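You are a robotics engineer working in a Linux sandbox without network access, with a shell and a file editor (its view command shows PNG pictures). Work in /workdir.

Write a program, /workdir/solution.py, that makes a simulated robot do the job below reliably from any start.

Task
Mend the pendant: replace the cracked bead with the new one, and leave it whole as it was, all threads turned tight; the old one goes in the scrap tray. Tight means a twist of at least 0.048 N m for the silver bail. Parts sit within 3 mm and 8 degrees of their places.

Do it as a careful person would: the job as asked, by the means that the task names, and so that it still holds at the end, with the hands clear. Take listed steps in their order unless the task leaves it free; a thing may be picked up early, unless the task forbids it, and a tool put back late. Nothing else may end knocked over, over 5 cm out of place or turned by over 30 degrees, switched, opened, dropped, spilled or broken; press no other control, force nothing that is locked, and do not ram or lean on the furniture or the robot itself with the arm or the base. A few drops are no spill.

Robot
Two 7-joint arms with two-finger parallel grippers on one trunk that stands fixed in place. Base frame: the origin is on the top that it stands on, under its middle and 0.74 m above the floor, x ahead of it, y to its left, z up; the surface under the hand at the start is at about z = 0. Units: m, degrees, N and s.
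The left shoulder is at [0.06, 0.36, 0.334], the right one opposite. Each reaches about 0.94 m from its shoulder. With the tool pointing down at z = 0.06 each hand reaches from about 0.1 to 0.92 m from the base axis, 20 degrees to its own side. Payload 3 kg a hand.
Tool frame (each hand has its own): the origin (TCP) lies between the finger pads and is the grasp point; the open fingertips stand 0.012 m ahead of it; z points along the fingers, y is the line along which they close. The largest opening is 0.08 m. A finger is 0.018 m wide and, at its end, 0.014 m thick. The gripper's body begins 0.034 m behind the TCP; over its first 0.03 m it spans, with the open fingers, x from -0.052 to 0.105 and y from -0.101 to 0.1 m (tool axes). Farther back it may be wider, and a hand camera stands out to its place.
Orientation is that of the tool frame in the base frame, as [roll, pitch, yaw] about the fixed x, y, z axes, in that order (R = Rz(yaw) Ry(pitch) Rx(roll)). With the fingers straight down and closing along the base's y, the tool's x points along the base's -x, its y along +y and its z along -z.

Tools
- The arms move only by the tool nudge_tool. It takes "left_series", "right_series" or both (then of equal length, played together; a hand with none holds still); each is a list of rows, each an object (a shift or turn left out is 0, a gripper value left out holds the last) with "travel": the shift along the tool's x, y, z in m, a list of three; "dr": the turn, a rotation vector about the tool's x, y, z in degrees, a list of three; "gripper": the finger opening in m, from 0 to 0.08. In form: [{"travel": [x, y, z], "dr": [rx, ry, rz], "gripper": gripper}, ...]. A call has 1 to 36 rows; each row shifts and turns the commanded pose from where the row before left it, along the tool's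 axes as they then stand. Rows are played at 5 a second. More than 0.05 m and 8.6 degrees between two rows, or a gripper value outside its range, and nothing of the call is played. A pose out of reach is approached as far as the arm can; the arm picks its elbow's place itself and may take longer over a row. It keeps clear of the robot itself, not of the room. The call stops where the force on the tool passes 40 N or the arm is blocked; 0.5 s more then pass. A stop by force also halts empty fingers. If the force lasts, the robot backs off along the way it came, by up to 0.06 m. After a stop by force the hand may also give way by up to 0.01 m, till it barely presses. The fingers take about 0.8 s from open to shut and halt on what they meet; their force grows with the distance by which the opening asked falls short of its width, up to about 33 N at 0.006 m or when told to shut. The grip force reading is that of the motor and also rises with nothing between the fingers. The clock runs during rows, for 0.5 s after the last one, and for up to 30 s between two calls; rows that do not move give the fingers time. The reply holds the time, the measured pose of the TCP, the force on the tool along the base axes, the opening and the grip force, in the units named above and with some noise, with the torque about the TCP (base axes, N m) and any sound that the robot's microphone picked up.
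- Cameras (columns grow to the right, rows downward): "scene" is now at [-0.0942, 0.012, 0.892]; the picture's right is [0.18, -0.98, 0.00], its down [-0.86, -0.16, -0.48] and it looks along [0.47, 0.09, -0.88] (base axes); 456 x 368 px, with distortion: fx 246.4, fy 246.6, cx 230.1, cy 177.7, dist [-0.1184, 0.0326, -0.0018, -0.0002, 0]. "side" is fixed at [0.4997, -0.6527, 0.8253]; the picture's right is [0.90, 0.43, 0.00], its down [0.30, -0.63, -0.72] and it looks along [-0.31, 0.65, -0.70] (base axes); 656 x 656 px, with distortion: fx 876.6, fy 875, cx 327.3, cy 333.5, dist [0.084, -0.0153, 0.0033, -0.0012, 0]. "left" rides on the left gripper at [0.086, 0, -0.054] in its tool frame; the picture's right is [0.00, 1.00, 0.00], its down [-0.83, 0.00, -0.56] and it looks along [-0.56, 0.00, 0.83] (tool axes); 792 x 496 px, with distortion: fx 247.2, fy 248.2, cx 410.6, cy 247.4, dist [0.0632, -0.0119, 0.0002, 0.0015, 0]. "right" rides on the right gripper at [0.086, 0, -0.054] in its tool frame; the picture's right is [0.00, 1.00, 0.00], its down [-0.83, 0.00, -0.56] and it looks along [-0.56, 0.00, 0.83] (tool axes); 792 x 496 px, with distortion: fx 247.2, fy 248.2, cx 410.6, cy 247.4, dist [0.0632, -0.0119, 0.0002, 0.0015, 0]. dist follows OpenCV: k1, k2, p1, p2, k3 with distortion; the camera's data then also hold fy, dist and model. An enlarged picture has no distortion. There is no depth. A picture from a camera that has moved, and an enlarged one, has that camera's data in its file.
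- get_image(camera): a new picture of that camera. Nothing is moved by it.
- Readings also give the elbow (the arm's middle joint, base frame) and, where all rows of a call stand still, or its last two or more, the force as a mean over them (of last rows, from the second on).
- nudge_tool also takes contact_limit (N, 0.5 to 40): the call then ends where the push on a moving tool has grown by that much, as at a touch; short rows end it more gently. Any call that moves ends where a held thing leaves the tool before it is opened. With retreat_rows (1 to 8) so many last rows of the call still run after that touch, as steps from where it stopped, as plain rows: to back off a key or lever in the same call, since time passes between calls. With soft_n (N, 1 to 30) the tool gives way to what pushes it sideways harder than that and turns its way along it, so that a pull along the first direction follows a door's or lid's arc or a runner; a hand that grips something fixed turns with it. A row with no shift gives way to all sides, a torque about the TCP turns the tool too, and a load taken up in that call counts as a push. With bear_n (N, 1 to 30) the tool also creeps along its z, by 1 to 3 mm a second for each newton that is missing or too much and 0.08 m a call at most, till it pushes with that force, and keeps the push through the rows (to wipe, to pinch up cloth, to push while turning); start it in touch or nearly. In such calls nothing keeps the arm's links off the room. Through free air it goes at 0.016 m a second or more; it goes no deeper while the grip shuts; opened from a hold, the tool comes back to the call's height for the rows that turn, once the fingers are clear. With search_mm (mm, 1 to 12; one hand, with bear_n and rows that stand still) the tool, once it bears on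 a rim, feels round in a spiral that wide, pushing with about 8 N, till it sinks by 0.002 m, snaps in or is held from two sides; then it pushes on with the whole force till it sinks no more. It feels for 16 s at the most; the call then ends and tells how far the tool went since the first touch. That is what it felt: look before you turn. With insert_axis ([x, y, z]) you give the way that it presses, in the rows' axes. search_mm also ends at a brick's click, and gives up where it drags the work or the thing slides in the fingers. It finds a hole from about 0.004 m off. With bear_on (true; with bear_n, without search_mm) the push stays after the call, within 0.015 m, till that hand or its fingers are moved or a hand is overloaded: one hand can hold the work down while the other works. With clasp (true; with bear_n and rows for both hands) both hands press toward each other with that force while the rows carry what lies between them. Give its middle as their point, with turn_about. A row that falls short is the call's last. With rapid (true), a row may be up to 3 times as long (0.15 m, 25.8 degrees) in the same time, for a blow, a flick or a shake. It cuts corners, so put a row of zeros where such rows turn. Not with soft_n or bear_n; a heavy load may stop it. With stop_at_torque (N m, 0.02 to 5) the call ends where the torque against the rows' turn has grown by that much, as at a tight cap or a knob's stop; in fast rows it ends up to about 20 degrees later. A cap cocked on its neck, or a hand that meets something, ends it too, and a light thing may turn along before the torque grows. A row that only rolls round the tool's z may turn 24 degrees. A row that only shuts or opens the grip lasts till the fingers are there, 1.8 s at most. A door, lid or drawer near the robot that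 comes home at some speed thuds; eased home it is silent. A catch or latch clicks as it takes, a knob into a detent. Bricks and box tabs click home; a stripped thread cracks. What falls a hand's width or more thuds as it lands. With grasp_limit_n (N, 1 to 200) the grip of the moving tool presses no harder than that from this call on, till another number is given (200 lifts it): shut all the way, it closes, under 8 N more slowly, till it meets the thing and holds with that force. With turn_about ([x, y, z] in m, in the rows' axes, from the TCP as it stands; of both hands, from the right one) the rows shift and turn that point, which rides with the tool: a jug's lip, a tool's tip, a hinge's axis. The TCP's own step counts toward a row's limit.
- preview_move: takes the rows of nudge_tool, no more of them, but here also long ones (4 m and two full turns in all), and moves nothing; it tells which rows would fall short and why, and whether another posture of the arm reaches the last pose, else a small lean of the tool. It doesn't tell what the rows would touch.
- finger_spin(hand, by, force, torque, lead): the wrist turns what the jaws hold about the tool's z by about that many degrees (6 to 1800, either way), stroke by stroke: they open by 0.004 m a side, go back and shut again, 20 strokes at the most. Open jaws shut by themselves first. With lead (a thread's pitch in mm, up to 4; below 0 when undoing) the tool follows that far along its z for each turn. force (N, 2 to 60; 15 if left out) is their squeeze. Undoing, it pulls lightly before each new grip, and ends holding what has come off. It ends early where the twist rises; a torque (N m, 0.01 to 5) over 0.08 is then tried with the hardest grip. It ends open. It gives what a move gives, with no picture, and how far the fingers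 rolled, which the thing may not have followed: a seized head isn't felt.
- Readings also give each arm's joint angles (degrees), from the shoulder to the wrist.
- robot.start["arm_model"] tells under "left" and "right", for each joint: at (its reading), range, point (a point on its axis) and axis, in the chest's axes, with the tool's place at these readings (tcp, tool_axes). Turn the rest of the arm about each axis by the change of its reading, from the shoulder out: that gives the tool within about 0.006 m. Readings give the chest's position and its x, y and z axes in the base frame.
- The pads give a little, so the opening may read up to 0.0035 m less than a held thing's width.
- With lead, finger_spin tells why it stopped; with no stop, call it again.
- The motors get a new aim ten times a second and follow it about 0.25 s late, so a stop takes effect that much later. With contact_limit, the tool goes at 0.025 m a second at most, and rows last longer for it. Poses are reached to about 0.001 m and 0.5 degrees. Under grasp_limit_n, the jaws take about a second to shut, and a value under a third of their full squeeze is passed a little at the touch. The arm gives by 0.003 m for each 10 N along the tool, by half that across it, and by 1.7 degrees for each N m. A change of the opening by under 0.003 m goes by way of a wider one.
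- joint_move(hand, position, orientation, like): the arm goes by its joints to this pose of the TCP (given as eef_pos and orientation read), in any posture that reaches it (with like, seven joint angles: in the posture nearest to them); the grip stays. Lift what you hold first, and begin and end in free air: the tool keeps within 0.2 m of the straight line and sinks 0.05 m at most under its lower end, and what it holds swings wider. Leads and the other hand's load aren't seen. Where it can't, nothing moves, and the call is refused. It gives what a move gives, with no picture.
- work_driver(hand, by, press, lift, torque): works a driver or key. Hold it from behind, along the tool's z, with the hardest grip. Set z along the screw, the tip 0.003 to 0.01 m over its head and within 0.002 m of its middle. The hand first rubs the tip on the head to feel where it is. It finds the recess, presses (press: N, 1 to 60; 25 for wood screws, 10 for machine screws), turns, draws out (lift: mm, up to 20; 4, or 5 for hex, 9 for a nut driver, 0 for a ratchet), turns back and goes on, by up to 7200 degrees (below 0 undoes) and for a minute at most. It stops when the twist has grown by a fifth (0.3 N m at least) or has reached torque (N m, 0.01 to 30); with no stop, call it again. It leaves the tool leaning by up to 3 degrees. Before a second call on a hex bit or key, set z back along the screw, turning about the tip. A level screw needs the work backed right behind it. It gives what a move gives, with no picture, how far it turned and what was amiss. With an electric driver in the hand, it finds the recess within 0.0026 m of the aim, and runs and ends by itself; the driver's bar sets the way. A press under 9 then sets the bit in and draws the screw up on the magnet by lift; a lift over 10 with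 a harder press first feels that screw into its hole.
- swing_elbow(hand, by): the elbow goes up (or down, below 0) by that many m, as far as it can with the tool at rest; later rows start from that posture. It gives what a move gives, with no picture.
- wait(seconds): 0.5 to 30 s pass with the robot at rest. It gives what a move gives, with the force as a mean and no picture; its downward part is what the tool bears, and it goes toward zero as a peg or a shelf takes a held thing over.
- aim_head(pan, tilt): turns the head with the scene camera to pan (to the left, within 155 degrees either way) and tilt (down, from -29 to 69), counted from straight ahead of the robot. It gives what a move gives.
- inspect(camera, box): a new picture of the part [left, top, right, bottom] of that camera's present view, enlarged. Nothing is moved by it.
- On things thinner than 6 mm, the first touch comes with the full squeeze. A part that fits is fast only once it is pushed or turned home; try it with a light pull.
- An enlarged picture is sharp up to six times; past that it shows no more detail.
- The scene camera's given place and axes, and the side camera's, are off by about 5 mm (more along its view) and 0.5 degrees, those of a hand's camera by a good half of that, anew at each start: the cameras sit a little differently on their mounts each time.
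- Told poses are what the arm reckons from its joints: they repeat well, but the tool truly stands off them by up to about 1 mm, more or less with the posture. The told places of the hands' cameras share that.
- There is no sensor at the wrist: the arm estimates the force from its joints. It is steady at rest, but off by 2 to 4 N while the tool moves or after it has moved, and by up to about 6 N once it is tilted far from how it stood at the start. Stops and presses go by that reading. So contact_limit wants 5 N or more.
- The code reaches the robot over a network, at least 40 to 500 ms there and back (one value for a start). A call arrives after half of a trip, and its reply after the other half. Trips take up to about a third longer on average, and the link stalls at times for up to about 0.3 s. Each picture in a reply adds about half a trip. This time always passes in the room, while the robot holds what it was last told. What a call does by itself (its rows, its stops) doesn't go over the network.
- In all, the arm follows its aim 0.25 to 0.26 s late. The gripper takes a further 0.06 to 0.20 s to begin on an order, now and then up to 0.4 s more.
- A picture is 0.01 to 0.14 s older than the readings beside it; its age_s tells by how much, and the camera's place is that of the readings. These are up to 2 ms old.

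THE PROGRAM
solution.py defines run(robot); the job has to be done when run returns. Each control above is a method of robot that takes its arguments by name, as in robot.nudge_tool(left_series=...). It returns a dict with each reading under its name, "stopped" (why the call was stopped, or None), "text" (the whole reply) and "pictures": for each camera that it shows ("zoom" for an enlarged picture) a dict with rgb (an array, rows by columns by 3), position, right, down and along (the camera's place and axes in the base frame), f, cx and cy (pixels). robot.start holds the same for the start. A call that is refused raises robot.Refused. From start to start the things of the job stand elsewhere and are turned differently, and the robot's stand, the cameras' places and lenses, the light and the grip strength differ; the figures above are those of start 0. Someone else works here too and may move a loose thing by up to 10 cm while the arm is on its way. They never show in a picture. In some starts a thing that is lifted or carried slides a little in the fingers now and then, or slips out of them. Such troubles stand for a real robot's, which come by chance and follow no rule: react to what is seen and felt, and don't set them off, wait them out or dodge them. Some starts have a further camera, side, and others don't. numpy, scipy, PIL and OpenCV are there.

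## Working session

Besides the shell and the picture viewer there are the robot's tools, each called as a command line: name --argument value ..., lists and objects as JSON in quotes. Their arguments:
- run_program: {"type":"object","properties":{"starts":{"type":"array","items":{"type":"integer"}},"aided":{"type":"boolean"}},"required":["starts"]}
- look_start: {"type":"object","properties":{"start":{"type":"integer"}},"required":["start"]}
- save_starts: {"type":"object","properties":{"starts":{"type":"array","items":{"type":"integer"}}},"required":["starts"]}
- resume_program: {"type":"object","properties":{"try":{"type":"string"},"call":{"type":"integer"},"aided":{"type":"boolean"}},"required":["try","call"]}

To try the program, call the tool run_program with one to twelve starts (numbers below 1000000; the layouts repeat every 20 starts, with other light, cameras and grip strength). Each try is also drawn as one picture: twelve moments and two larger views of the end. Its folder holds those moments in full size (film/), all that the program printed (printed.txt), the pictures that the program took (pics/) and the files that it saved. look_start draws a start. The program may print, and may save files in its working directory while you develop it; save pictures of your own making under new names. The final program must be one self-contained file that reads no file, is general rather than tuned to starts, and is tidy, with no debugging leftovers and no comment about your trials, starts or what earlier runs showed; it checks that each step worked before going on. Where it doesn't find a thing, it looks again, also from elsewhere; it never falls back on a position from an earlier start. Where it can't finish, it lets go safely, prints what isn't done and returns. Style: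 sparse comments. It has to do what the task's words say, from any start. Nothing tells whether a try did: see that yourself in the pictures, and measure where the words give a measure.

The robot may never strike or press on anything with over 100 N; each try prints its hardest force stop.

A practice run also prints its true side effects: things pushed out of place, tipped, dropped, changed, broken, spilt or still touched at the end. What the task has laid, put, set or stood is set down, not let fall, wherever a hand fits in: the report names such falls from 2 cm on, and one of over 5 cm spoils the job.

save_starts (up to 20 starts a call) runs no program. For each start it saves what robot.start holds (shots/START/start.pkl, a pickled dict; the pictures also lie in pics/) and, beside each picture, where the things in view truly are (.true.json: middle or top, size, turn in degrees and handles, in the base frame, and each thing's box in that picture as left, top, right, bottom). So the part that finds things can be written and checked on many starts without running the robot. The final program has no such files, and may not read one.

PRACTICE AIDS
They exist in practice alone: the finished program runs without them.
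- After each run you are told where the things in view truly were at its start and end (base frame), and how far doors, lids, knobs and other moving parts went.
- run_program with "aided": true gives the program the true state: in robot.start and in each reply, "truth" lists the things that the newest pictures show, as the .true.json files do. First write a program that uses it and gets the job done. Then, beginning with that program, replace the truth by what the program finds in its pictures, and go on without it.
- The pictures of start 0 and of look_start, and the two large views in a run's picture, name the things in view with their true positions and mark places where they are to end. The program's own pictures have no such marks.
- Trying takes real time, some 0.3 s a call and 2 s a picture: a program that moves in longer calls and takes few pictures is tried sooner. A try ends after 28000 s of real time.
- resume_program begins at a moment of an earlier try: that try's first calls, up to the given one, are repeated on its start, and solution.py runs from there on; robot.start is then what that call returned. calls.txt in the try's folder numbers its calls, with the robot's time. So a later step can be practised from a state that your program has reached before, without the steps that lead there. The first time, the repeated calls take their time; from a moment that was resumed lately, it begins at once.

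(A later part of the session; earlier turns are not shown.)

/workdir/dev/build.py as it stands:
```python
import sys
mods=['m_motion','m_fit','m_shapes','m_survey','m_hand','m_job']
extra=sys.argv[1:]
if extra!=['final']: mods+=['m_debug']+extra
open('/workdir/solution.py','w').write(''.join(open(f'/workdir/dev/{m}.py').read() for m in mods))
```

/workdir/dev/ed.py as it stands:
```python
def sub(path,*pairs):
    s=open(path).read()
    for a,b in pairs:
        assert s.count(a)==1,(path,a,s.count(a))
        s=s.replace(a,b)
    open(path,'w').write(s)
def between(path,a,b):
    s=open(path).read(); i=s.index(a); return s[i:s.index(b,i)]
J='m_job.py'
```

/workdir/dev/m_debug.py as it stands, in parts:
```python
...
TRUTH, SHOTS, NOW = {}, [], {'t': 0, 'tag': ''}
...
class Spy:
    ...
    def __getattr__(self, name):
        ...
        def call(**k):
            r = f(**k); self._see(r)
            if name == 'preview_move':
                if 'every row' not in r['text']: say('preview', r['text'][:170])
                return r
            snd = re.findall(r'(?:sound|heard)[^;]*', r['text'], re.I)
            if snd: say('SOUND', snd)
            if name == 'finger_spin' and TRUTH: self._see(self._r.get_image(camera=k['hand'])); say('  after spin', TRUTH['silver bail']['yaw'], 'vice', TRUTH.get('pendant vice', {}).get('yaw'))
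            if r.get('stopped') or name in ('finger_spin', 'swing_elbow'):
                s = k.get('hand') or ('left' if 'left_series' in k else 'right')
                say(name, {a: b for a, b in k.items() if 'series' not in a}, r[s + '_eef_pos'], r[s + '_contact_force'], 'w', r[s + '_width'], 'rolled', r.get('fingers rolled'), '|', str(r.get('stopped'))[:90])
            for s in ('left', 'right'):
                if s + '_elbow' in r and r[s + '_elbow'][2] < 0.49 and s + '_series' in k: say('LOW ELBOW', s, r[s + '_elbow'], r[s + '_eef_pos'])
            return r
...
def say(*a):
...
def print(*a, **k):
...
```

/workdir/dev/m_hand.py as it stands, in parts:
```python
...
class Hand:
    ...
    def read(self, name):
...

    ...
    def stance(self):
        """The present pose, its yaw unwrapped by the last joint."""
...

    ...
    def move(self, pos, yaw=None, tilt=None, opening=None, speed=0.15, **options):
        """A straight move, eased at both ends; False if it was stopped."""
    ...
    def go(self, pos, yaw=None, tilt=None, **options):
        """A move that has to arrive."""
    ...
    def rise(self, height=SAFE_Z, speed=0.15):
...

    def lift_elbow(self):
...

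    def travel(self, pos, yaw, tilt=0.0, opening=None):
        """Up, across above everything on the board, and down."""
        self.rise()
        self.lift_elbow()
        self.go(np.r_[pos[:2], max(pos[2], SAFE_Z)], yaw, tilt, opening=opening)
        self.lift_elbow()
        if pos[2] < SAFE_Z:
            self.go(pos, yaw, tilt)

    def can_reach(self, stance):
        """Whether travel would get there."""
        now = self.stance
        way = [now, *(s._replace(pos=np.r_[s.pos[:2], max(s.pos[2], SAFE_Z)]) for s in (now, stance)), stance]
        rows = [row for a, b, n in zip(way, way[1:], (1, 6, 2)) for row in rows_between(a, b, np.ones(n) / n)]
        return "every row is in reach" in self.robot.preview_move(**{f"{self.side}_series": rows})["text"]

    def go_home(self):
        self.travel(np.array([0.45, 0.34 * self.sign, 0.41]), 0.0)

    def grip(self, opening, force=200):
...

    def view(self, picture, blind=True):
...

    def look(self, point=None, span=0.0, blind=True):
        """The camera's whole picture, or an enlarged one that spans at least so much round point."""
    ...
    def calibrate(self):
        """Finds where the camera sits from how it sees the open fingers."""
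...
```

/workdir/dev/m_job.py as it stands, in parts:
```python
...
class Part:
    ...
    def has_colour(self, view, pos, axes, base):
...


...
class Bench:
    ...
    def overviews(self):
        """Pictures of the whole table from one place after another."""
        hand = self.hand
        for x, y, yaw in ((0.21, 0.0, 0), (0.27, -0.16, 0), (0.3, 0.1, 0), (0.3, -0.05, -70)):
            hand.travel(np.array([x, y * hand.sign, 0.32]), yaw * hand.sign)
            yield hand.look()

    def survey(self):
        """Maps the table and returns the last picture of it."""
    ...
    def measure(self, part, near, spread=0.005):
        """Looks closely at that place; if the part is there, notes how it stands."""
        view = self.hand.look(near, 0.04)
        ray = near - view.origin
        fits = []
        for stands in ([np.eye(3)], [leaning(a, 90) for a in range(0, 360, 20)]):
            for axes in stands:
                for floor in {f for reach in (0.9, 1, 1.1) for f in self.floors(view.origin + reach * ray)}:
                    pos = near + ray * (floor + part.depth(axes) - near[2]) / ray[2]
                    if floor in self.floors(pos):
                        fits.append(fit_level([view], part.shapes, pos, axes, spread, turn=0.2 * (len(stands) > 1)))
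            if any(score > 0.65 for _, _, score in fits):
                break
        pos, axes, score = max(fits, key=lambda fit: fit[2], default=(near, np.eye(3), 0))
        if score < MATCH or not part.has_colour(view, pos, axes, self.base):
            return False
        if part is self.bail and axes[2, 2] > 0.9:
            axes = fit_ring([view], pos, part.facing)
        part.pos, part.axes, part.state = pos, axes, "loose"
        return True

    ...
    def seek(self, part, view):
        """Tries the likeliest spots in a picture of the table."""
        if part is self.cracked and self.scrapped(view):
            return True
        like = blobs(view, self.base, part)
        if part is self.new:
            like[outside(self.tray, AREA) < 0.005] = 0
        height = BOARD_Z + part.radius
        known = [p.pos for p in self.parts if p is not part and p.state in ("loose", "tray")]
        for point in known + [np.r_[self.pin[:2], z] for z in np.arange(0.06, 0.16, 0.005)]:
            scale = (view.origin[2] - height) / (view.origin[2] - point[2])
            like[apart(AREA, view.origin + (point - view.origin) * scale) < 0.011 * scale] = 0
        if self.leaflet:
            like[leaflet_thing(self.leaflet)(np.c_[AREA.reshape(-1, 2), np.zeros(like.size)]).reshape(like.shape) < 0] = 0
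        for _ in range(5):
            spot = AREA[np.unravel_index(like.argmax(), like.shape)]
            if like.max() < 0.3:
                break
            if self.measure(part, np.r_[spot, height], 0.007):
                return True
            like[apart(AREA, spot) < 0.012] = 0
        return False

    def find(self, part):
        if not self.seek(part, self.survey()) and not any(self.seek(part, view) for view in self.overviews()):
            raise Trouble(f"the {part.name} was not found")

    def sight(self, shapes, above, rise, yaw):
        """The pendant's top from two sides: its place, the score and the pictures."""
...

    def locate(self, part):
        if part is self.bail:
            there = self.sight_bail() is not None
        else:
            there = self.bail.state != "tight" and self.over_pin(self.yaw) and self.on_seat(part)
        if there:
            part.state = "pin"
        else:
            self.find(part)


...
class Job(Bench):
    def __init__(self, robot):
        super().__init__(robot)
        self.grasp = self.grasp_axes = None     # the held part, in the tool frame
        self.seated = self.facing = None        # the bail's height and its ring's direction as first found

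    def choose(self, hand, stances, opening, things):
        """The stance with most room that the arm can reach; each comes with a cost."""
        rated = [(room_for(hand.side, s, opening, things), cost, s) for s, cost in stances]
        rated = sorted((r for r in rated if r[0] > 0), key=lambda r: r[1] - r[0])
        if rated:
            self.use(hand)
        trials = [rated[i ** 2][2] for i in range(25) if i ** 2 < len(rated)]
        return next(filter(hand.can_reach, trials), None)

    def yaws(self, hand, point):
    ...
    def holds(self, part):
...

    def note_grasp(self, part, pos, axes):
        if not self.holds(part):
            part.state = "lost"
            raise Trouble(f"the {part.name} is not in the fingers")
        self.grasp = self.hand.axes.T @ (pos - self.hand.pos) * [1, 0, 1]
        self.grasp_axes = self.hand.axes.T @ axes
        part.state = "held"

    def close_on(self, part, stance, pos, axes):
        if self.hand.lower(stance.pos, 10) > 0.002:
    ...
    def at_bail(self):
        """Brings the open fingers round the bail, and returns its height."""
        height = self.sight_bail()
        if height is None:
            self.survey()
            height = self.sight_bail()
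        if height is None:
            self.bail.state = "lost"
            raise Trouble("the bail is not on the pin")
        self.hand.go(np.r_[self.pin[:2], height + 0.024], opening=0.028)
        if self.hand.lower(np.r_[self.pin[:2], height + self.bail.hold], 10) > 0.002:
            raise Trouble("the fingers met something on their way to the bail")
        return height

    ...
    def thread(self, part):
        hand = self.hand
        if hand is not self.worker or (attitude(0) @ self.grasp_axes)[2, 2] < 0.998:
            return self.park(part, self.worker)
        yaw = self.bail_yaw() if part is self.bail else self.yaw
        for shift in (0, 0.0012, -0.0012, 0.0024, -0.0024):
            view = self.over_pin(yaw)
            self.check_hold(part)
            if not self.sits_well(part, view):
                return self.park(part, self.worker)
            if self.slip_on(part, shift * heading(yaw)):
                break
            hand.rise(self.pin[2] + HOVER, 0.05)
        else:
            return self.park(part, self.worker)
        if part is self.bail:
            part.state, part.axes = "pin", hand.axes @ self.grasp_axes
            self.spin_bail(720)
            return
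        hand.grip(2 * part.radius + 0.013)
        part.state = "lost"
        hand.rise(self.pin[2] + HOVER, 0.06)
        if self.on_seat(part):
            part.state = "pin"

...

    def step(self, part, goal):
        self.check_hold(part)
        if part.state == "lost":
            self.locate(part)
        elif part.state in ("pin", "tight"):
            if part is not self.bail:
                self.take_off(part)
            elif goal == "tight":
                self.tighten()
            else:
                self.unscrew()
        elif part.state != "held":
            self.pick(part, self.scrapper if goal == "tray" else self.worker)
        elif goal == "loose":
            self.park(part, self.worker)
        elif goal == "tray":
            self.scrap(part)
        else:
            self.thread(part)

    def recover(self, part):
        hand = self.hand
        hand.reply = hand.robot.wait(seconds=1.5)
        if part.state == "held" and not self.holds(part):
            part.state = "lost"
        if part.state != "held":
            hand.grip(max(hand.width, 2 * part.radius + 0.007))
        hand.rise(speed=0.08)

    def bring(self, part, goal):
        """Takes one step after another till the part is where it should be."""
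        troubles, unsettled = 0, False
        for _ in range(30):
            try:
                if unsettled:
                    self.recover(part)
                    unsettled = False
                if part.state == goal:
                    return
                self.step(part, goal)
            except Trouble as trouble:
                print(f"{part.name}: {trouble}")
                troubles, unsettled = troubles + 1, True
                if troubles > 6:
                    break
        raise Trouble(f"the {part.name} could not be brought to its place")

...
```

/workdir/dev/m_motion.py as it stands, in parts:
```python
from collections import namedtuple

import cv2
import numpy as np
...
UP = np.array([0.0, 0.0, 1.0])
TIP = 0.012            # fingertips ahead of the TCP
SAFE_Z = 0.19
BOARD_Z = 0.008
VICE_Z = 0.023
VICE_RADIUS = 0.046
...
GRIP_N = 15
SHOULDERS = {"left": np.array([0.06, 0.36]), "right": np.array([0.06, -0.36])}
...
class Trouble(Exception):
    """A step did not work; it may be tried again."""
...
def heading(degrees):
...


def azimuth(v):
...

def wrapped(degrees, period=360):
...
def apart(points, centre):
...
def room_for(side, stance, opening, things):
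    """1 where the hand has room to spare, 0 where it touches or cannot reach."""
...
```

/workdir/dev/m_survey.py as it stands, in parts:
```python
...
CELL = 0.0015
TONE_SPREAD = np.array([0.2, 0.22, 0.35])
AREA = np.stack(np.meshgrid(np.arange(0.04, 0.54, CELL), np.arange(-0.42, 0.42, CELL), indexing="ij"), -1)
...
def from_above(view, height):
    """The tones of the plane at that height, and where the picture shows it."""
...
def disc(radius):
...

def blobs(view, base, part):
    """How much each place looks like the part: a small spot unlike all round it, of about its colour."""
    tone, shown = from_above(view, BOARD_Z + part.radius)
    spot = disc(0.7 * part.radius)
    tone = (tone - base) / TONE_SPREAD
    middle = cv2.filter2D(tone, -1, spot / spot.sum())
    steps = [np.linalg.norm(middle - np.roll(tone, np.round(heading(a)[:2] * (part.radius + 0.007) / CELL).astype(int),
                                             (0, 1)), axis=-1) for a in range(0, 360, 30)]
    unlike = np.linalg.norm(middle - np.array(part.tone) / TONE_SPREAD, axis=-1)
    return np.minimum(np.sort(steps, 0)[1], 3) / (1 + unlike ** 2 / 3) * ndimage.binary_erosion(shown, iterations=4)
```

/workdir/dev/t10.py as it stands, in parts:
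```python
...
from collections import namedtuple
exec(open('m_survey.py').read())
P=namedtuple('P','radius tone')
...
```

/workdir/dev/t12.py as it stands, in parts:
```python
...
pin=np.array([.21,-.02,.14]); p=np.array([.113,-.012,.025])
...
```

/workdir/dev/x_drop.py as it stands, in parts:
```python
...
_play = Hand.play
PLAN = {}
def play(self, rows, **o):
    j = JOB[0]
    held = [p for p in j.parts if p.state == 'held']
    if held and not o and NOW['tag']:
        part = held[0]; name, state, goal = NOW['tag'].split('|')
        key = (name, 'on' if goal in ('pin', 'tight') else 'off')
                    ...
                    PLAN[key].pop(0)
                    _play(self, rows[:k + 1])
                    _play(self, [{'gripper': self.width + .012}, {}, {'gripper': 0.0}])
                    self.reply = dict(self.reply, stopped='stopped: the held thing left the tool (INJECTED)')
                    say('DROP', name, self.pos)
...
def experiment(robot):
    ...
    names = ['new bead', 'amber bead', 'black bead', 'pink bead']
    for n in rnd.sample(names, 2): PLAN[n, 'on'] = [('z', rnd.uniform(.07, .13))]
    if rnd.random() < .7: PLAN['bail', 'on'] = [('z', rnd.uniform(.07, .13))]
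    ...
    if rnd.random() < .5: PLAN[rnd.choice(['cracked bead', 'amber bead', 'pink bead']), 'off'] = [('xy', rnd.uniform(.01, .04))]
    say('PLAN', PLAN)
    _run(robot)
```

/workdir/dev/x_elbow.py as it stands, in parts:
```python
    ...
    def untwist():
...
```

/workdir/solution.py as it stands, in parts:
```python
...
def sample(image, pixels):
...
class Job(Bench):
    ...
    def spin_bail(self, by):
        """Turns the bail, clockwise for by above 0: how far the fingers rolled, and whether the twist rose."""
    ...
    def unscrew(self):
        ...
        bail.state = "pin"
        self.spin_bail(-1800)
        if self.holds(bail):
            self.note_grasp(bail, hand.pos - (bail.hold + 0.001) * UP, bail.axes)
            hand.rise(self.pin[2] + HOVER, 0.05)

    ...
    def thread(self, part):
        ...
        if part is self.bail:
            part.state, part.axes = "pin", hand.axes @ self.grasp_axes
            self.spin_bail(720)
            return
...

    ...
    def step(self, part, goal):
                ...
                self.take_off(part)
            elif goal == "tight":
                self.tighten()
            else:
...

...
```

```bash
cd /workdir/dev; python - <<'E'
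from ed import *
S='m_survey.py'; H='m_hand.py'; M='m_motion.py'
s=open(S).read(); i=s.index('def blobs(')
s=s[:i]+'''def blobs(view, base, part):
    """How much each place looks like the part: a spot of about its colour that is no blend of its two sides."""
    tone, shown = from_above(view, BOARD_Z + part.radius)
    spot = disc(0.7 * part.radius)
    tone = (tone - base) / TONE_SPREAD
    middle = cv2.filter2D(tone, -1, spot / spot.sum())
    contrast = 3
    for angle in range(0, 180, 30):
        shift = np.round(heading(angle)[:2] * (part.radius + 0.006) / CELL).astype(int)
        one, other = (np.roll(tone, side * shift, (0, 1)) - middle for side in (1, -1))
        share = np.clip((one * (one - other)).sum(-1) / (((one - other) ** 2).sum(-1) + 1e-6), 0, 1)
        contrast = np.minimum(contrast, np.linalg.norm(one + share[..., None] * (other - one), axis=-1))
    unlike = np.linalg.norm(middle - np.array(part.tone) / TONE_SPREAD, axis=-1)
    like = contrast / (1 + unlike ** 2 / 3) * ndimage.binary_erosion(shown, iterations=4)
    return ndimage.gaussian_filter(like, 0.002 / CELL)
'''
open(S,'w').write(s)
sub(M,('VICE_Z = 0.023','VICE_Z = 0.026'),('TIP = 0.012            # fingertips ahead of the TCP\n','TIP = 0.012            # fingertips ahead of the TCP\nHOME = np.array([0.56, 0.33, 0.4])\nHUB = np.array([0.42, 0.05, 0.36])      # by way of here the elbow does not swing out to the side\n'))
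sub(H,(between(H,'    def travel(','    def can_reach'),'''    def untwist(self):
        """Brings the arm into its plain posture."""
        bearing, joints = azimuth(self.pos[:2] - SHOULDERS[self.side]), self.read("joint angles")
        like = [-self.sign * bearing, 0, 0, joints[3], 0, joints[5], self.sign * (self.stance.yaw - bearing)]
        with suppress(self.robot.Refused):
            self.reply = self.robot.joint_move(hand=self.side, position=self.pos.tolist(), like=np.array(like).tolist(),
                                               orientation=self.read("orientation").tolist())

    def travel(self, pos, yaw, tilt=0.0, opening=None):
        """Up, across above everything on the board, and down."""
        self.rise()
        self.lift_elbow()
        twisted = abs(self.read("joint angles")[2]) > 70
        if twisted or (pos[0] > 0.5) != (self.pos[0] > 0.5):
            self.go(HUB * [1, self.sign, 1], 0.0, 0.0)
        if twisted:
            self.untwist()
        self.go(np.r_[pos[:2], max(pos[2], SAFE_Z)], yaw, tilt, opening=opening)
        self.lift_elbow()
        if pos[2] < SAFE_Z:
            self.go(pos, yaw, tilt)

'''),
('self.travel(np.array([0.45, 0.34 * self.sign, 0.41]), 0.0)','self.travel(HOME * [1, self.sign, 1], 0.0)'))
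sub(M,('from collections import namedtuple\n','from collections import namedtuple\nfrom contextlib import suppress\n'))
sub(J,
('(0.3, 0.1, 0), (0.3, -0.05, -70)','(0.36, 0.08, 0), (0.3, -0.05, -70)'),
(between(J,'        pos, axes, score = max(fits, key=lambda fit: fit[2], default','        if part is self.bail and axes[2, 2] > 0.9'),
'''        # A lying part is tried in many directions, so it has to fit better.
        pos, axes, score = max(fits, key=lambda fit: fit[2] + 0.05 * fit[1][2, 2], default=(near, np.eye(3), 0))
        if score + 0.05 * axes[2, 2] < 0.58 or not part.has_colour(view, pos, axes, self.base):
            return False
'''),
(between(J,'        known = [p.pos for p in self.parts','    def find(self, part)'),
'''        known = [p.pos for p in self.parts if p is not part and p.state in ("loose", "tray")]
        for point in known + [np.r_[self.pin[:2], z] for z in np.arange(VICE_Z, 0.16, 0.005)]:
            scale = (view.origin[2] - height) / (view.origin[2] - point[2])
            like[apart(AREA, view.origin + (point - view.origin) * scale) < 0.012 * scale] = 0
        if self.leaflet:
            back, side = ((AREA - self.leaflet.centre) @ heading(self.leaflet.turn + a)[:2] for a in (0, 90))
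            like[(back > 0) & (np.abs(side) < self.leaflet.half[1] + back)] = 0
        like[like < 0.25] = 0
        if part.pos is not None:
            like /= 1 + (apart(AREA, part.pos) / 0.12) ** 2
        for _ in range(6):
            spot = AREA[np.unravel_index(like.argmax(), like.shape)]
            if not like.any():
                break
            if self.measure(part, np.r_[spot, height], 0.007):
                return True
            like[apart(AREA, spot) < 0.012] = 0
        return False

'''),
('''        rated = [(room_for(hand.side, s, opening, things), cost, s) for s, cost in stances]
''','''        def doubt(s):
            return sum(apart(s.pos, failed.pos) < 0.01 and abs(wrapped(s.yaw - failed.yaw, 180)) < 25
                       and abs(s.tilt - failed.tilt) < 12 for failed in self.failed)

        rated = [(room_for(hand.side, s, opening, things), cost + doubt(s) / 2, s) for s, cost in stances]
'''),
('''        return next(filter(hand.can_reach, trials), None)
''','''        self.chosen = next(filter(hand.can_reach, trials), None)
        return self.chosen
'''),
('''        self.seated = self.facing = None        # the bail's height and its ring's direction as first found
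''','''        self.seated = self.facing = None        # the bail's height and its ring's direction as first found
        self.chosen, self.failed = None, []     # the present step's stance, and those of steps that went wrong
'''),
('''    def step(self, part, goal):
''','''    def step(self, part, goal):
        self.chosen = None
'''),
(between(J,'    def recover(self, part):','    def bring('),
'''    def recover(self, part):
        hand = self.hand
        hand.reply = hand.robot.wait(seconds=1.5)
        if part.state == "held" and not self.holds(part):
            part.state, part.pos = "lost", hand.pos
        elif self.chosen:
            self.failed.append(self.chosen)
        if part.state == "loose":
            part.state = "lost"
        if part.state != "held":
            hand.grip(max(hand.width, 2 * part.radius + 0.007))
        hand.rise(speed=0.08)

'''),
('''    def locate(self, part):
        if part is self.bail:
''','''    def locate(self, part):
        if part.pos is not None and apart(part.pos, self.pin) > 0.02:
            there = False
        elif part is self.bail:
'''),
('''        part.state = "held"

    def close_on''','''        part.state = "held"

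    def close_on'''),
('''        if not self.holds(part):
            part.state = "lost"
            raise Trouble(f"the {part.name} is not in the fingers")
''','''        part.pos = pos
        if not self.holds(part):
            part.state = "lost"
            raise Trouble(f"the {part.name} is not in the fingers")
'''),
('''        hand.grip(2 * part.radius + 0.013)
        part.state = "lost"
''','''        hand.grip(2 * part.radius + 0.013)
        part.state, part.pos = "lost", self.pin
'''),
('''            self.bail.state = "lost"
            raise Trouble("the bail is not on the pin")''','''            self.bail.state, self.bail.pos = "lost", self.pin
            raise Trouble("the bail is not on the pin")'''),
)
sub('m_debug.py',("if r.get('stopped') or name in ('finger_spin', 'swing_elbow'):","if r.get('stopped') or name in ('finger_spin', 'swing_elbow', 'joint_move'):"),
("            return r\n        return call","                if s + '_elbow' in r and abs(r[s + '_elbow'][1]) > 0.44 and (s + '_series' in k or k.get('hand') == s): say('WIDE ELBOW', s, r[s + '_elbow'], r[s + '_eef_pos'], r[s + '_joint angles'][:3])\n            return r\n        return call"))
E
grep -n "16[0-9]\.[0-9] s" ../runs/022_start40/calls.txt; grep -n "17[0-9]\.[0-9] s" ../runs/022_start41/calls.txt | head -3
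cat > x_lift.py <<'E'


def experiment(robot):
    pics = {s: robot.get_image(camera=s)['pictures'][s] for s in SHOULDERS}
    robot.start = dict(robot.wait(seconds=0.5), pictures=pics)
    j = Job(robot); h = j.hand
    h.grip(0.08); h.rise(); h.calibrate(); j.survey()
    z = j.at_bail(); print('height', z)
    h.grip(0, GRIP_N)
    def rep(tag):
        h.reply = robot.wait(seconds=0.6); h.look(h.pos, .1)
        print(tag, h.pos.round(4).tolist(), h.read('contact_force').tolist(), h.width, TRUTH['silver bail']['centre'], TRUTH['silver bail']['yaw'], TRUTH['pendant vice']['centre'], TRUTH['pendant vice']['yaw'])
    rep('gripped')
    ok = h.move(h.pos + 0.012 * UP, speed=0.01, contact_limit=5); print(ok, h.reply['stopped'])
    rep('lifted')
E
python build.py x_lift
```

```text
27:27 160.0 s nudge_tool
28:28 162.1 s nudge_tool
29:29 164.6 s wait
30:30 166.7 s nudge_tool
31:31 168.2 s nudge_tool
32:32 169.5 s nudge_tool
43:43 172.0 s nudge_tool
44:44 172.2 s inspect
45:45 173.8 s nudge_tool
```

resume_program --try "runs/022_start40" --call 32 --aided true

```text
start 40: the program ran to its end; ended at 201 s after 20 calls; force stops 0; side effects: pendant bail is still touched; picture: runs/027_start40/film.png
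truly, at the start (base frame, m): white bead middle [0.21, -0.02, 0.065], turned -90.0 degrees; purple bead middle [0.21, -0.02, 0.076], turned -90.0 degrees; new bead middle [0.169, -0.175, 0.016], turned 171.0 degrees; amber bead middle [0.21, -0.02, 0.105], turned -90.0 degrees; black bead middle [0.21, -0.02, 0.117], turned -90.0 degrees; pink bead middle [0.21, -0.02, 0.128], turned -90.0 degrees; silver bail middle [0.21, -0.02, 0.145], turned -90.0 degrees; cracked bead middle [0.21, -0.02, 0.091], turned -90.0 degrees; scrap tray top [0.225, 0.12, 0.012], turned 90.0 degrees; pendant leaflet middle [0.507, -0.018, 0.133], turned -88.0 degrees; purple cloth middle [0.377, -0.473, 0.0], its own corners [[0.249, -0.343, 0.001], [0.245, -0.592, 0.001], [0.497, -0.599, 0.001], [0.501, -0.35, 0.002]], 100% lying open
truly, at the end (base frame, m): white bead middle [0.21, -0.02, 0.065], turned -90.0 degrees; purple bead middle [0.21, -0.02, 0.076], turned -90.0 degrees; new bead middle [0.169, -0.175, 0.016], turned 171.0 degrees; amber bead middle [0.21, -0.02, 0.105], turned -90.0 degrees; black bead middle [0.21, -0.02, 0.117], turned -90.0 degrees; pink bead middle [0.21, -0.02, 0.128], turned -90.0 degrees; silver bail middle [0.21, -0.02, 0.148], turned 10.0 degrees; cracked bead middle [0.21, -0.02, 0.091], turned -90.0 degrees; scrap tray top [0.225, 0.12, 0.012], turned 90.0 degrees; pendant vice middle [0.21, -0.02, 0.074], turned -90.0 degrees; blue work board middle [0.19, -0.02, 0.004], turned -90.0 degrees; scrap tray middle [0.225, 0.12, 0.017], turned -90.0 degrees; pendant leaflet middle [0.507, -0.018, 0.133], turned -88.0 degrees; purple cloth middle [0.377, -0.473, 0.0], its own corners [[0.249, -0.343, 0.001], [0.245, -0.592, 0.001], [0.497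, -0.599, 0.001], [0.501, -0.35, 0.002]], 100% lying open
height 0.1429385058071871
gripped [0.2108, -0.0195, 0.15] [-2.5, -1.3, 0.6] 0.0143 [0.21, -0.02, 0.148] 10.0 [0.21, -0.02, 0.074] -90.0
False stopped in row 3 (left hand): the force on the tool changed by as much as was asked; the commanded pose now lies on the row's line, as far along as the tool got
lifted [0.2108, -0.0193, 0.15] [-1.3, -1.7, 1.0] 0.0143 [0.21, -0.02, 0.148] 10.0 [0.21, -0.02, 0.074] -90.0
sim 199.9
```

```bash
cd /workdir/dev; cat > x_lift.py <<'E'


def experiment(robot):
    pics = {s: robot.get_image(camera=s)['pictures'][s] for s in SHOULDERS}
    robot.start = dict(robot.wait(seconds=0.5), pictures=pics)
    j = Job(robot); h = j.hand
    h.grip(0.08); h.rise(); h.calibrate(); j.survey()
    z = j.at_bail(); print('height', z)
    def rep(tag):
        t = [l for l in h.reply['text'].split('\n') if not l.startswith(('left_', 'right_', 'chest', 'head', 'time', 'truth'))]
        h.look(h.pos, .1)
        print(tag, h.pos.round(4).tolist(), h.read('contact_force').tolist(), h.width, TRUTH['silver bail']['centre'], TRUTH['silver bail']['yaw'], 'tilt', TRUTH['silver bail']['tilt'], 'vice', TRUTH['pendant vice']['yaw'], str(t)[:200])
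    for by in (60, 60, 120, -90, -90, -90, -90, -90, -90, -90):
        h.reply = robot.finger_spin(hand='left', by=by, force=15, lead=float(np.sign(by)) * .8)
        rep(by)
        if 'come off' in h.reply['text']: break
E
python build.py x_lift
```

```text
(no output)
```

resume_program --try "runs/022_start40" --call 32 --aided true

```text
start 40: the program ran to its end; ended at 320 s after 44 calls; force stops 0; side effects: none; picture: runs/028_start40/film.png
truly, at the start (base frame, m): white bead middle [0.21, -0.02, 0.065], turned -90.0 degrees; purple bead middle [0.21, -0.02, 0.076], turned -90.0 degrees; new bead middle [0.169, -0.175, 0.016], turned 171.0 degrees; amber bead middle [0.21, -0.02, 0.105], turned -90.0 degrees; black bead middle [0.21, -0.02, 0.117], turned -90.0 degrees; pink bead middle [0.21, -0.02, 0.128], turned -90.0 degrees; silver bail middle [0.21, -0.02, 0.145], turned -90.0 degrees; cracked bead middle [0.21, -0.02, 0.091], turned -90.0 degrees; scrap tray top [0.225, 0.12, 0.012], turned 90.0 degrees; pendant leaflet middle [0.507, -0.018, 0.133], turned -88.0 degrees; purple cloth middle [0.377, -0.473, 0.0], its own corners [[0.249, -0.343, 0.001], [0.245, -0.592, 0.001], [0.497, -0.599, 0.001], [0.501, -0.35, 0.002]], 100% lying open
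truly, at the end (base frame, m): white bead middle [0.21, -0.02, 0.065], turned -90.0 degrees; purple bead middle [0.21, -0.02, 0.076], turned -90.0 degrees; new bead middle [0.169, -0.175, 0.016], turned 171.0 degrees; amber bead middle [0.21, -0.02, 0.105], turned -90.0 degrees; black bead middle [0.21, -0.02, 0.117], turned -90.0 degrees; pink bead middle [0.21, -0.02, 0.128], turned -90.0 degrees; silver bail middle [0.21, -0.019, 0.148], turned 40.0 degrees; cracked bead middle [0.21, -0.02, 0.091], turned -90.0 degrees; scrap tray top [0.225, 0.12, 0.012], turned 90.0 degrees; pendant vice middle [0.21, -0.02, 0.074], turned -90.0 degrees; blue work board middle [0.19, -0.02, 0.004], turned -90.0 degrees; scrap tray middle [0.225, 0.12, 0.017], turned -90.0 degrees; pendant leaflet middle [0.507, -0.018, 0.133], turned -88.0 degrees; purple cloth middle [0.377, -0.473, 0.0], its own corners [[0.249, -0.343, 0.001], [0.245, -0.592, 0.001], [0.497, -0.599, 0.001], [0.501, -0.35, 0.002]], 100% lying open
height 0.14317293484663443
60 [0.2104, -0.0188, 0.1514] [-1.1, -1.6, 0.1] 0.0231 [0.21, -0.02, 0.148] -50.0 tilt 0 vice -90.0 ['fingers rolled: 60.0', 'strokes: 1']
60 [0.2107, -0.0191, 0.1512] [0.1, -2.5, -0.3] 0.0231 [0.21, -0.02, 0.148] -110.0 tilt 0 vice -90.0 ['fingers rolled: 60.0', 'strokes: 1']
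120 [0.2105, -0.0199, 0.151] [-0.3, -2.0, 0.5] 0.0231 [0.21, -0.02, 0.148] 131.0 tilt 0 vice -90.0 ['fingers rolled: 120.0', 'strokes: 2']
-90 [0.2108, -0.0195, 0.1513] [1.4, -1.5, -1.6] 0.0231 [0.21, -0.02, 0.148] -139.0 tilt 0 vice -90.0 ['fingers rolled: -90.0', 'strokes: 2']
-90 [0.2098, -0.0192, 0.1512] [1.3, -1.1, -1.9] 0.0231 [0.21, -0.02, 0.148] -48.0 tilt 0 vice -90.0 ['fingers rolled: -90.0', 'strokes: 2']
-90 [0.2101, -0.0199, 0.1513] [0.7, -2.1, -1.3] 0.0231 [0.21, -0.02, 0.148] 42.0 tilt 0 vice -90.0 ['fingers rolled: -90.0', 'strokes: 2']
-90 [0.21, -0.0192, 0.1517] [0.3, -2.2, -2.6] 0.0227 [0.21, -0.019, 0.148] 130.0 tilt 0 vice -90.0 ['fingers rolled: -90.0', 'strokes: 2']
-90 [0.2104, -0.0193, 0.1521] [0.9, -0.7, -1.6] 0.0231 [0.21, -0.019, 0.148] -140.0 tilt 0 vice -90.0 ['fingers rolled: -90.0', 'strokes: 2']
-90 [0.2101, -0.0196, 0.1515] [-0.3, 0.1, -1.0] 0.0238 [0.21, -0.02, 0.148] -50.0 tilt 0 vice -90.0 ['fingers rolled: -90.0', 'strokes: 2']
-90 [0.2095, -0.0193, 0.1516] [-0.9, -1.7, -1.5] 0.0231 [0.21, -0.019, 0.148] 40.0 tilt 0 vice -90.0 ['fingers rolled: -90.0', 'strokes: 2']
sim 318.7
```

```bash
cd /workdir; cat runs/028_start40/printed.txt | cut -c1-260
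```

```text
height 0.14317293484663443
60 [0.2104, -0.0188, 0.1514] [-1.1, -1.6, 0.1] 0.0231 [0.21, -0.02, 0.148] -50.0 tilt 0 vice -90.0 ['fingers rolled: 60.0', 'strokes: 1']
60 [0.2107, -0.0191, 0.1512] [0.1, -2.5, -0.3] 0.0231 [0.21, -0.02, 0.148] -110.0 tilt 0 vice -90.0 ['fingers rolled: 60.0', 'strokes: 1']
120 [0.2105, -0.0199, 0.151] [-0.3, -2.0, 0.5] 0.0231 [0.21, -0.02, 0.148] 131.0 tilt 0 vice -90.0 ['fingers rolled: 120.0', 'strokes: 2']
-90 [0.2108, -0.0195, 0.1513] [1.4, -1.5, -1.6] 0.0231 [0.21, -0.02, 0.148] -139.0 tilt 0 vice -90.0 ['fingers rolled: -90.0', 'strokes: 2']
-90 [0.2098, -0.0192, 0.1512] [1.3, -1.1, -1.9] 0.0231 [0.21, -0.02, 0.148] -48.0 tilt 0 vice -90.0 ['fingers rolled: -90.0', 'strokes: 2']
-90 [0.2101, -0.0199, 0.1513] [0.7, -2.1, -1.3] 0.0231 [0.21, -0.02, 0.148] 42.0 tilt 0 vice -90.0 ['fingers rolled: -90.0', 'strokes: 2']
-90 [0.21, -0.0192, 0.1517] [0.3, -2.2, -2.6] 0.0227 [0.21, -0.019, 0.148] 130.0 tilt 0 vice -90.0 ['fingers rolled: -90.0', 'strokes: 2']
-90 [0.2104, -0.0193, 0.1521] [0.9, -0.7, -1.6] 0.0231 [0.21, -0.019, 0.148] -140.0 tilt 0 vice -90.0 ['fingers rolled: -90.0', 'strokes: 2']
-90 [0.2101, -0.0196, 0.1515] [-0.3, 0.1, -1.0] 0.0238 [0.21, -0.02, 0.148] -50.0 tilt 0 vice -90.0 ['fingers rolled: -90.0', 'strokes: 2']
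-90 [0.2095, -0.0193, 0.1516] [-0.9, -1.7, -1.5] 0.0231 [0.21, -0.019, 0.148] 40.0 tilt 0 vice -90.0 ['fingers rolled: -90.0', 'strokes: 2']
sim 318.7
```

```bash
cd /workdir/dev; cat > x_lift.py <<'E'


def experiment(robot):
    pics = {s: robot.get_image(camera=s)['pictures'][s] for s in SHOULDERS}
    robot.start = dict(robot.wait(seconds=0.5), pictures=pics)
    j = Job(robot); h = j.hand
    h.grip(0.08); h.rise(); h.calibrate(); j.survey()
    z = j.at_bail(); print('height', z)
    def rep(tag):
        h.reply = robot.wait(seconds=0.6); h.look(h.pos, .12)
        print(tag, h.pos.round(4).tolist(), h.read('contact_force').tolist(), h.width, TRUTH['silver bail']['centre'], TRUTH['silver bail']['yaw'], 'tilt', TRUTH['silver bail']['tilt'], 'vice', TRUTH['pendant vice']['centre'], TRUTH['pendant vice']['yaw'])
    rep('open')
    h.grip(0, GRIP_N); rep('gripped')
    for k in range(7):
        h.play([{'travel': [0, 0, -0.0007]}, {}]); rep(k)
E
python build.py x_lift
```

```text
(no output)
```

resume_program --try "runs/022_start40" --call 32 --aided true

```text
start 40: the program ran to its end; ended at 223 s after 40 calls; force stops 0; side effects: pendant bail is still touched; picture: runs/029_start40/film.png
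truly, at the start (base frame, m): white bead middle [0.21, -0.02, 0.065], turned -90.0 degrees; purple bead middle [0.21, -0.02, 0.076], turned -90.0 degrees; new bead middle [0.169, -0.175, 0.016], turned 171.0 degrees; amber bead middle [0.21, -0.02, 0.105], turned -90.0 degrees; black bead middle [0.21, -0.02, 0.117], turned -90.0 degrees; pink bead middle [0.21, -0.02, 0.128], turned -90.0 degrees; silver bail middle [0.21, -0.02, 0.145], turned -90.0 degrees; cracked bead middle [0.21, -0.02, 0.091], turned -90.0 degrees; scrap tray top [0.225, 0.12, 0.012], turned 90.0 degrees; pendant leaflet middle [0.507, -0.018, 0.133], turned -88.0 degrees; purple cloth middle [0.377, -0.473, 0.0], its own corners [[0.249, -0.343, 0.001], [0.245, -0.592, 0.001], [0.497, -0.599, 0.001], [0.501, -0.35, 0.002]], 100% lying open
truly, at the end (base frame, m): white bead middle [0.21, -0.02, 0.065], turned -90.0 degrees; purple bead middle [0.21, -0.02, 0.076], turned -90.0 degrees; new bead middle [0.169, -0.175, 0.016], turned 171.0 degrees; amber bead middle [0.21, -0.02, 0.105], turned -90.0 degrees; black bead middle [0.21, -0.02, 0.117], turned -90.0 degrees; pink bead middle [0.21, -0.02, 0.128], turned -90.0 degrees; silver bail middle [0.21, -0.02, 0.153], turned 10.0 degrees; cracked bead middle [0.21, -0.02, 0.091], turned -90.0 degrees; scrap tray top [0.225, 0.12, 0.012], turned 90.0 degrees; pendant vice middle [0.21, -0.02, 0.074], turned -90.0 degrees; blue work board middle [0.19, -0.02, 0.004], turned -90.0 degrees; scrap tray middle [0.225, 0.12, 0.017], turned -90.0 degrees; pendant leaflet middle [0.507, -0.018, 0.133], turned -88.0 degrees; purple cloth middle [0.377, -0.473, 0.0], its own corners [[0.249, -0.343, 0.001], [0.245, -0.592, 0.001], [0.497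, -0.599, 0.001], [0.501, -0.35, 0.002]], 100% lying open
height 0.1429047074133685
open [0.2098, -0.0195, 0.1512] [-2.3, -0.6, 0.3] 0.028 [0.21, -0.02, 0.148] 10.0 tilt 0 vice [0.21, -0.02, 0.074] -90.0
gripped [0.2098, -0.0193, 0.1512] [-1.9, -0.8, 0.8] 0.014 [0.21, -0.02, 0.148] 10.0 tilt 0 vice [0.21, -0.02, 0.074] -90.0
0 [0.2098, -0.0193, 0.1512] [-1.2, -1.2, 0.7] 0.014 [0.21, -0.02, 0.148] 10.0 tilt 0 vice [0.21, -0.02, 0.074] -90.0
1 [0.2098, -0.0194, 0.1521] [-1.2, -1.2, 0.4] 0.014 [0.21, -0.02, 0.149] 10.0 tilt 0 vice [0.21, -0.02, 0.074] -90.0
2 [0.21, -0.0194, 0.1531] [-1.1, -0.6, -0.4] 0.014 [0.21, -0.02, 0.15] 10.0 tilt 0 vice [0.21, -0.02, 0.074] -90.0
3 [0.2099, -0.0194, 0.154] [-1.9, -0.9, -1.5] 0.014 [0.21, -0.02, 0.151] 10.0 tilt 0 vice [0.21, -0.02, 0.074] -90.0
4 [0.2099, -0.0194, 0.154] [-1.6, -1.4, -1.0] 0.014 [0.21, -0.02, 0.151] 10.0 tilt 0 vice [0.21, -0.02, 0.074] -90.0
5 [0.2099, -0.0195, 0.155] [-2.0, -0.9, -1.1] 0.014 [0.21, -0.02, 0.152] 10.0 tilt 0 vice [0.21, -0.02, 0.074] -90.0
6 [0.2101, -0.0193, 0.1558] [-1.6, -1.3, -3.1] 0.014 [0.21, -0.02, 0.153] 10.0 tilt 0 vice [0.21, -0.02, 0.074] -90.0
sim 222.6
```

```bash
cd /workdir/dev; python - <<'E'
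from ed import *
sub(J,
('''        self.chosen, self.failed = None''','''        self.screwed = True                     # whether the bail is in its thread
        self.chosen, self.failed = None'''),
('''        self.spin_bail(-1800)
        if self.holds(bail):
''','''        if self.screwed:
            self.spin_bail(-1800)
        else:
            hand.grip(0, GRIP_N)
        if self.holds(bail):
            self.screwed = False
'''),
('''            elif goal == "tight":
''','''            elif goal == "tight" and self.screwed:
'''),
('''            part.state, part.axes = "pin", hand.axes @ self.grasp_axes
''','''            part.state, part.axes, self.screwed = "pin", hand.axes @ self.grasp_axes, True
'''))
sub('x_drop.py',
('''                    _play(self, rows[:k + 1])
                    _play(self, [{'gripper': self.width + .012}, {}, {'gripper': 0.0}])
''','''                    if mode == 'xy':
                        rows = [dict(r) for r in rows[:k + 3]]; rows[max(k - 1, 0)]['gripper'] = self.width + .012
                        _play(self, rows + [{'gripper': 0.0}])
                    else:
                        _play(self, rows[:k + 1])
                        if v > .175:
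                            st = self.stance; PLAN_ = dict(PLAN); PLAN.clear()
                            self.move(np.r_[st.pos[:2], .2], st.yaw, 65); PLAN.update(PLAN_)
                        _play(self, [{'gripper': self.width + .012}, {}, {'gripper': 0.0}])
                        if v > .175: self.move(self.pos, st.yaw, 0)
'''),
(between('x_drop.py',"    for n in rnd.sample","    say('PLAN'"),'''    a, b = rnd.sample(names, 2)
    PLAN[a, 'on'] = [('z', .18)]
    PLAN[b, 'on'] = [('xy', rnd.uniform(.02, .08))]
    if rnd.random() < .75: PLAN['bail', 'on'] = [rnd.choice([('z', .18), ('z', .18), ('xy', .04)])]
    else: PLAN['bail', 'off'] = [('z', .165)]
    if rnd.random() < .6: PLAN[rnd.choice(['cracked bead', 'amber bead', 'pink bead', 'black bead']), 'off'] = [('xy', rnd.uniform(.003, .03))]
'''))
sub('odd.py',("'LOW',","'LOW','WIDE','DROP','joint_move',"))
E
python build.py x_drop; cd ..; python -c "import ast;ast.parse(open('solution.py').read())"
```

```text
(no output)
```

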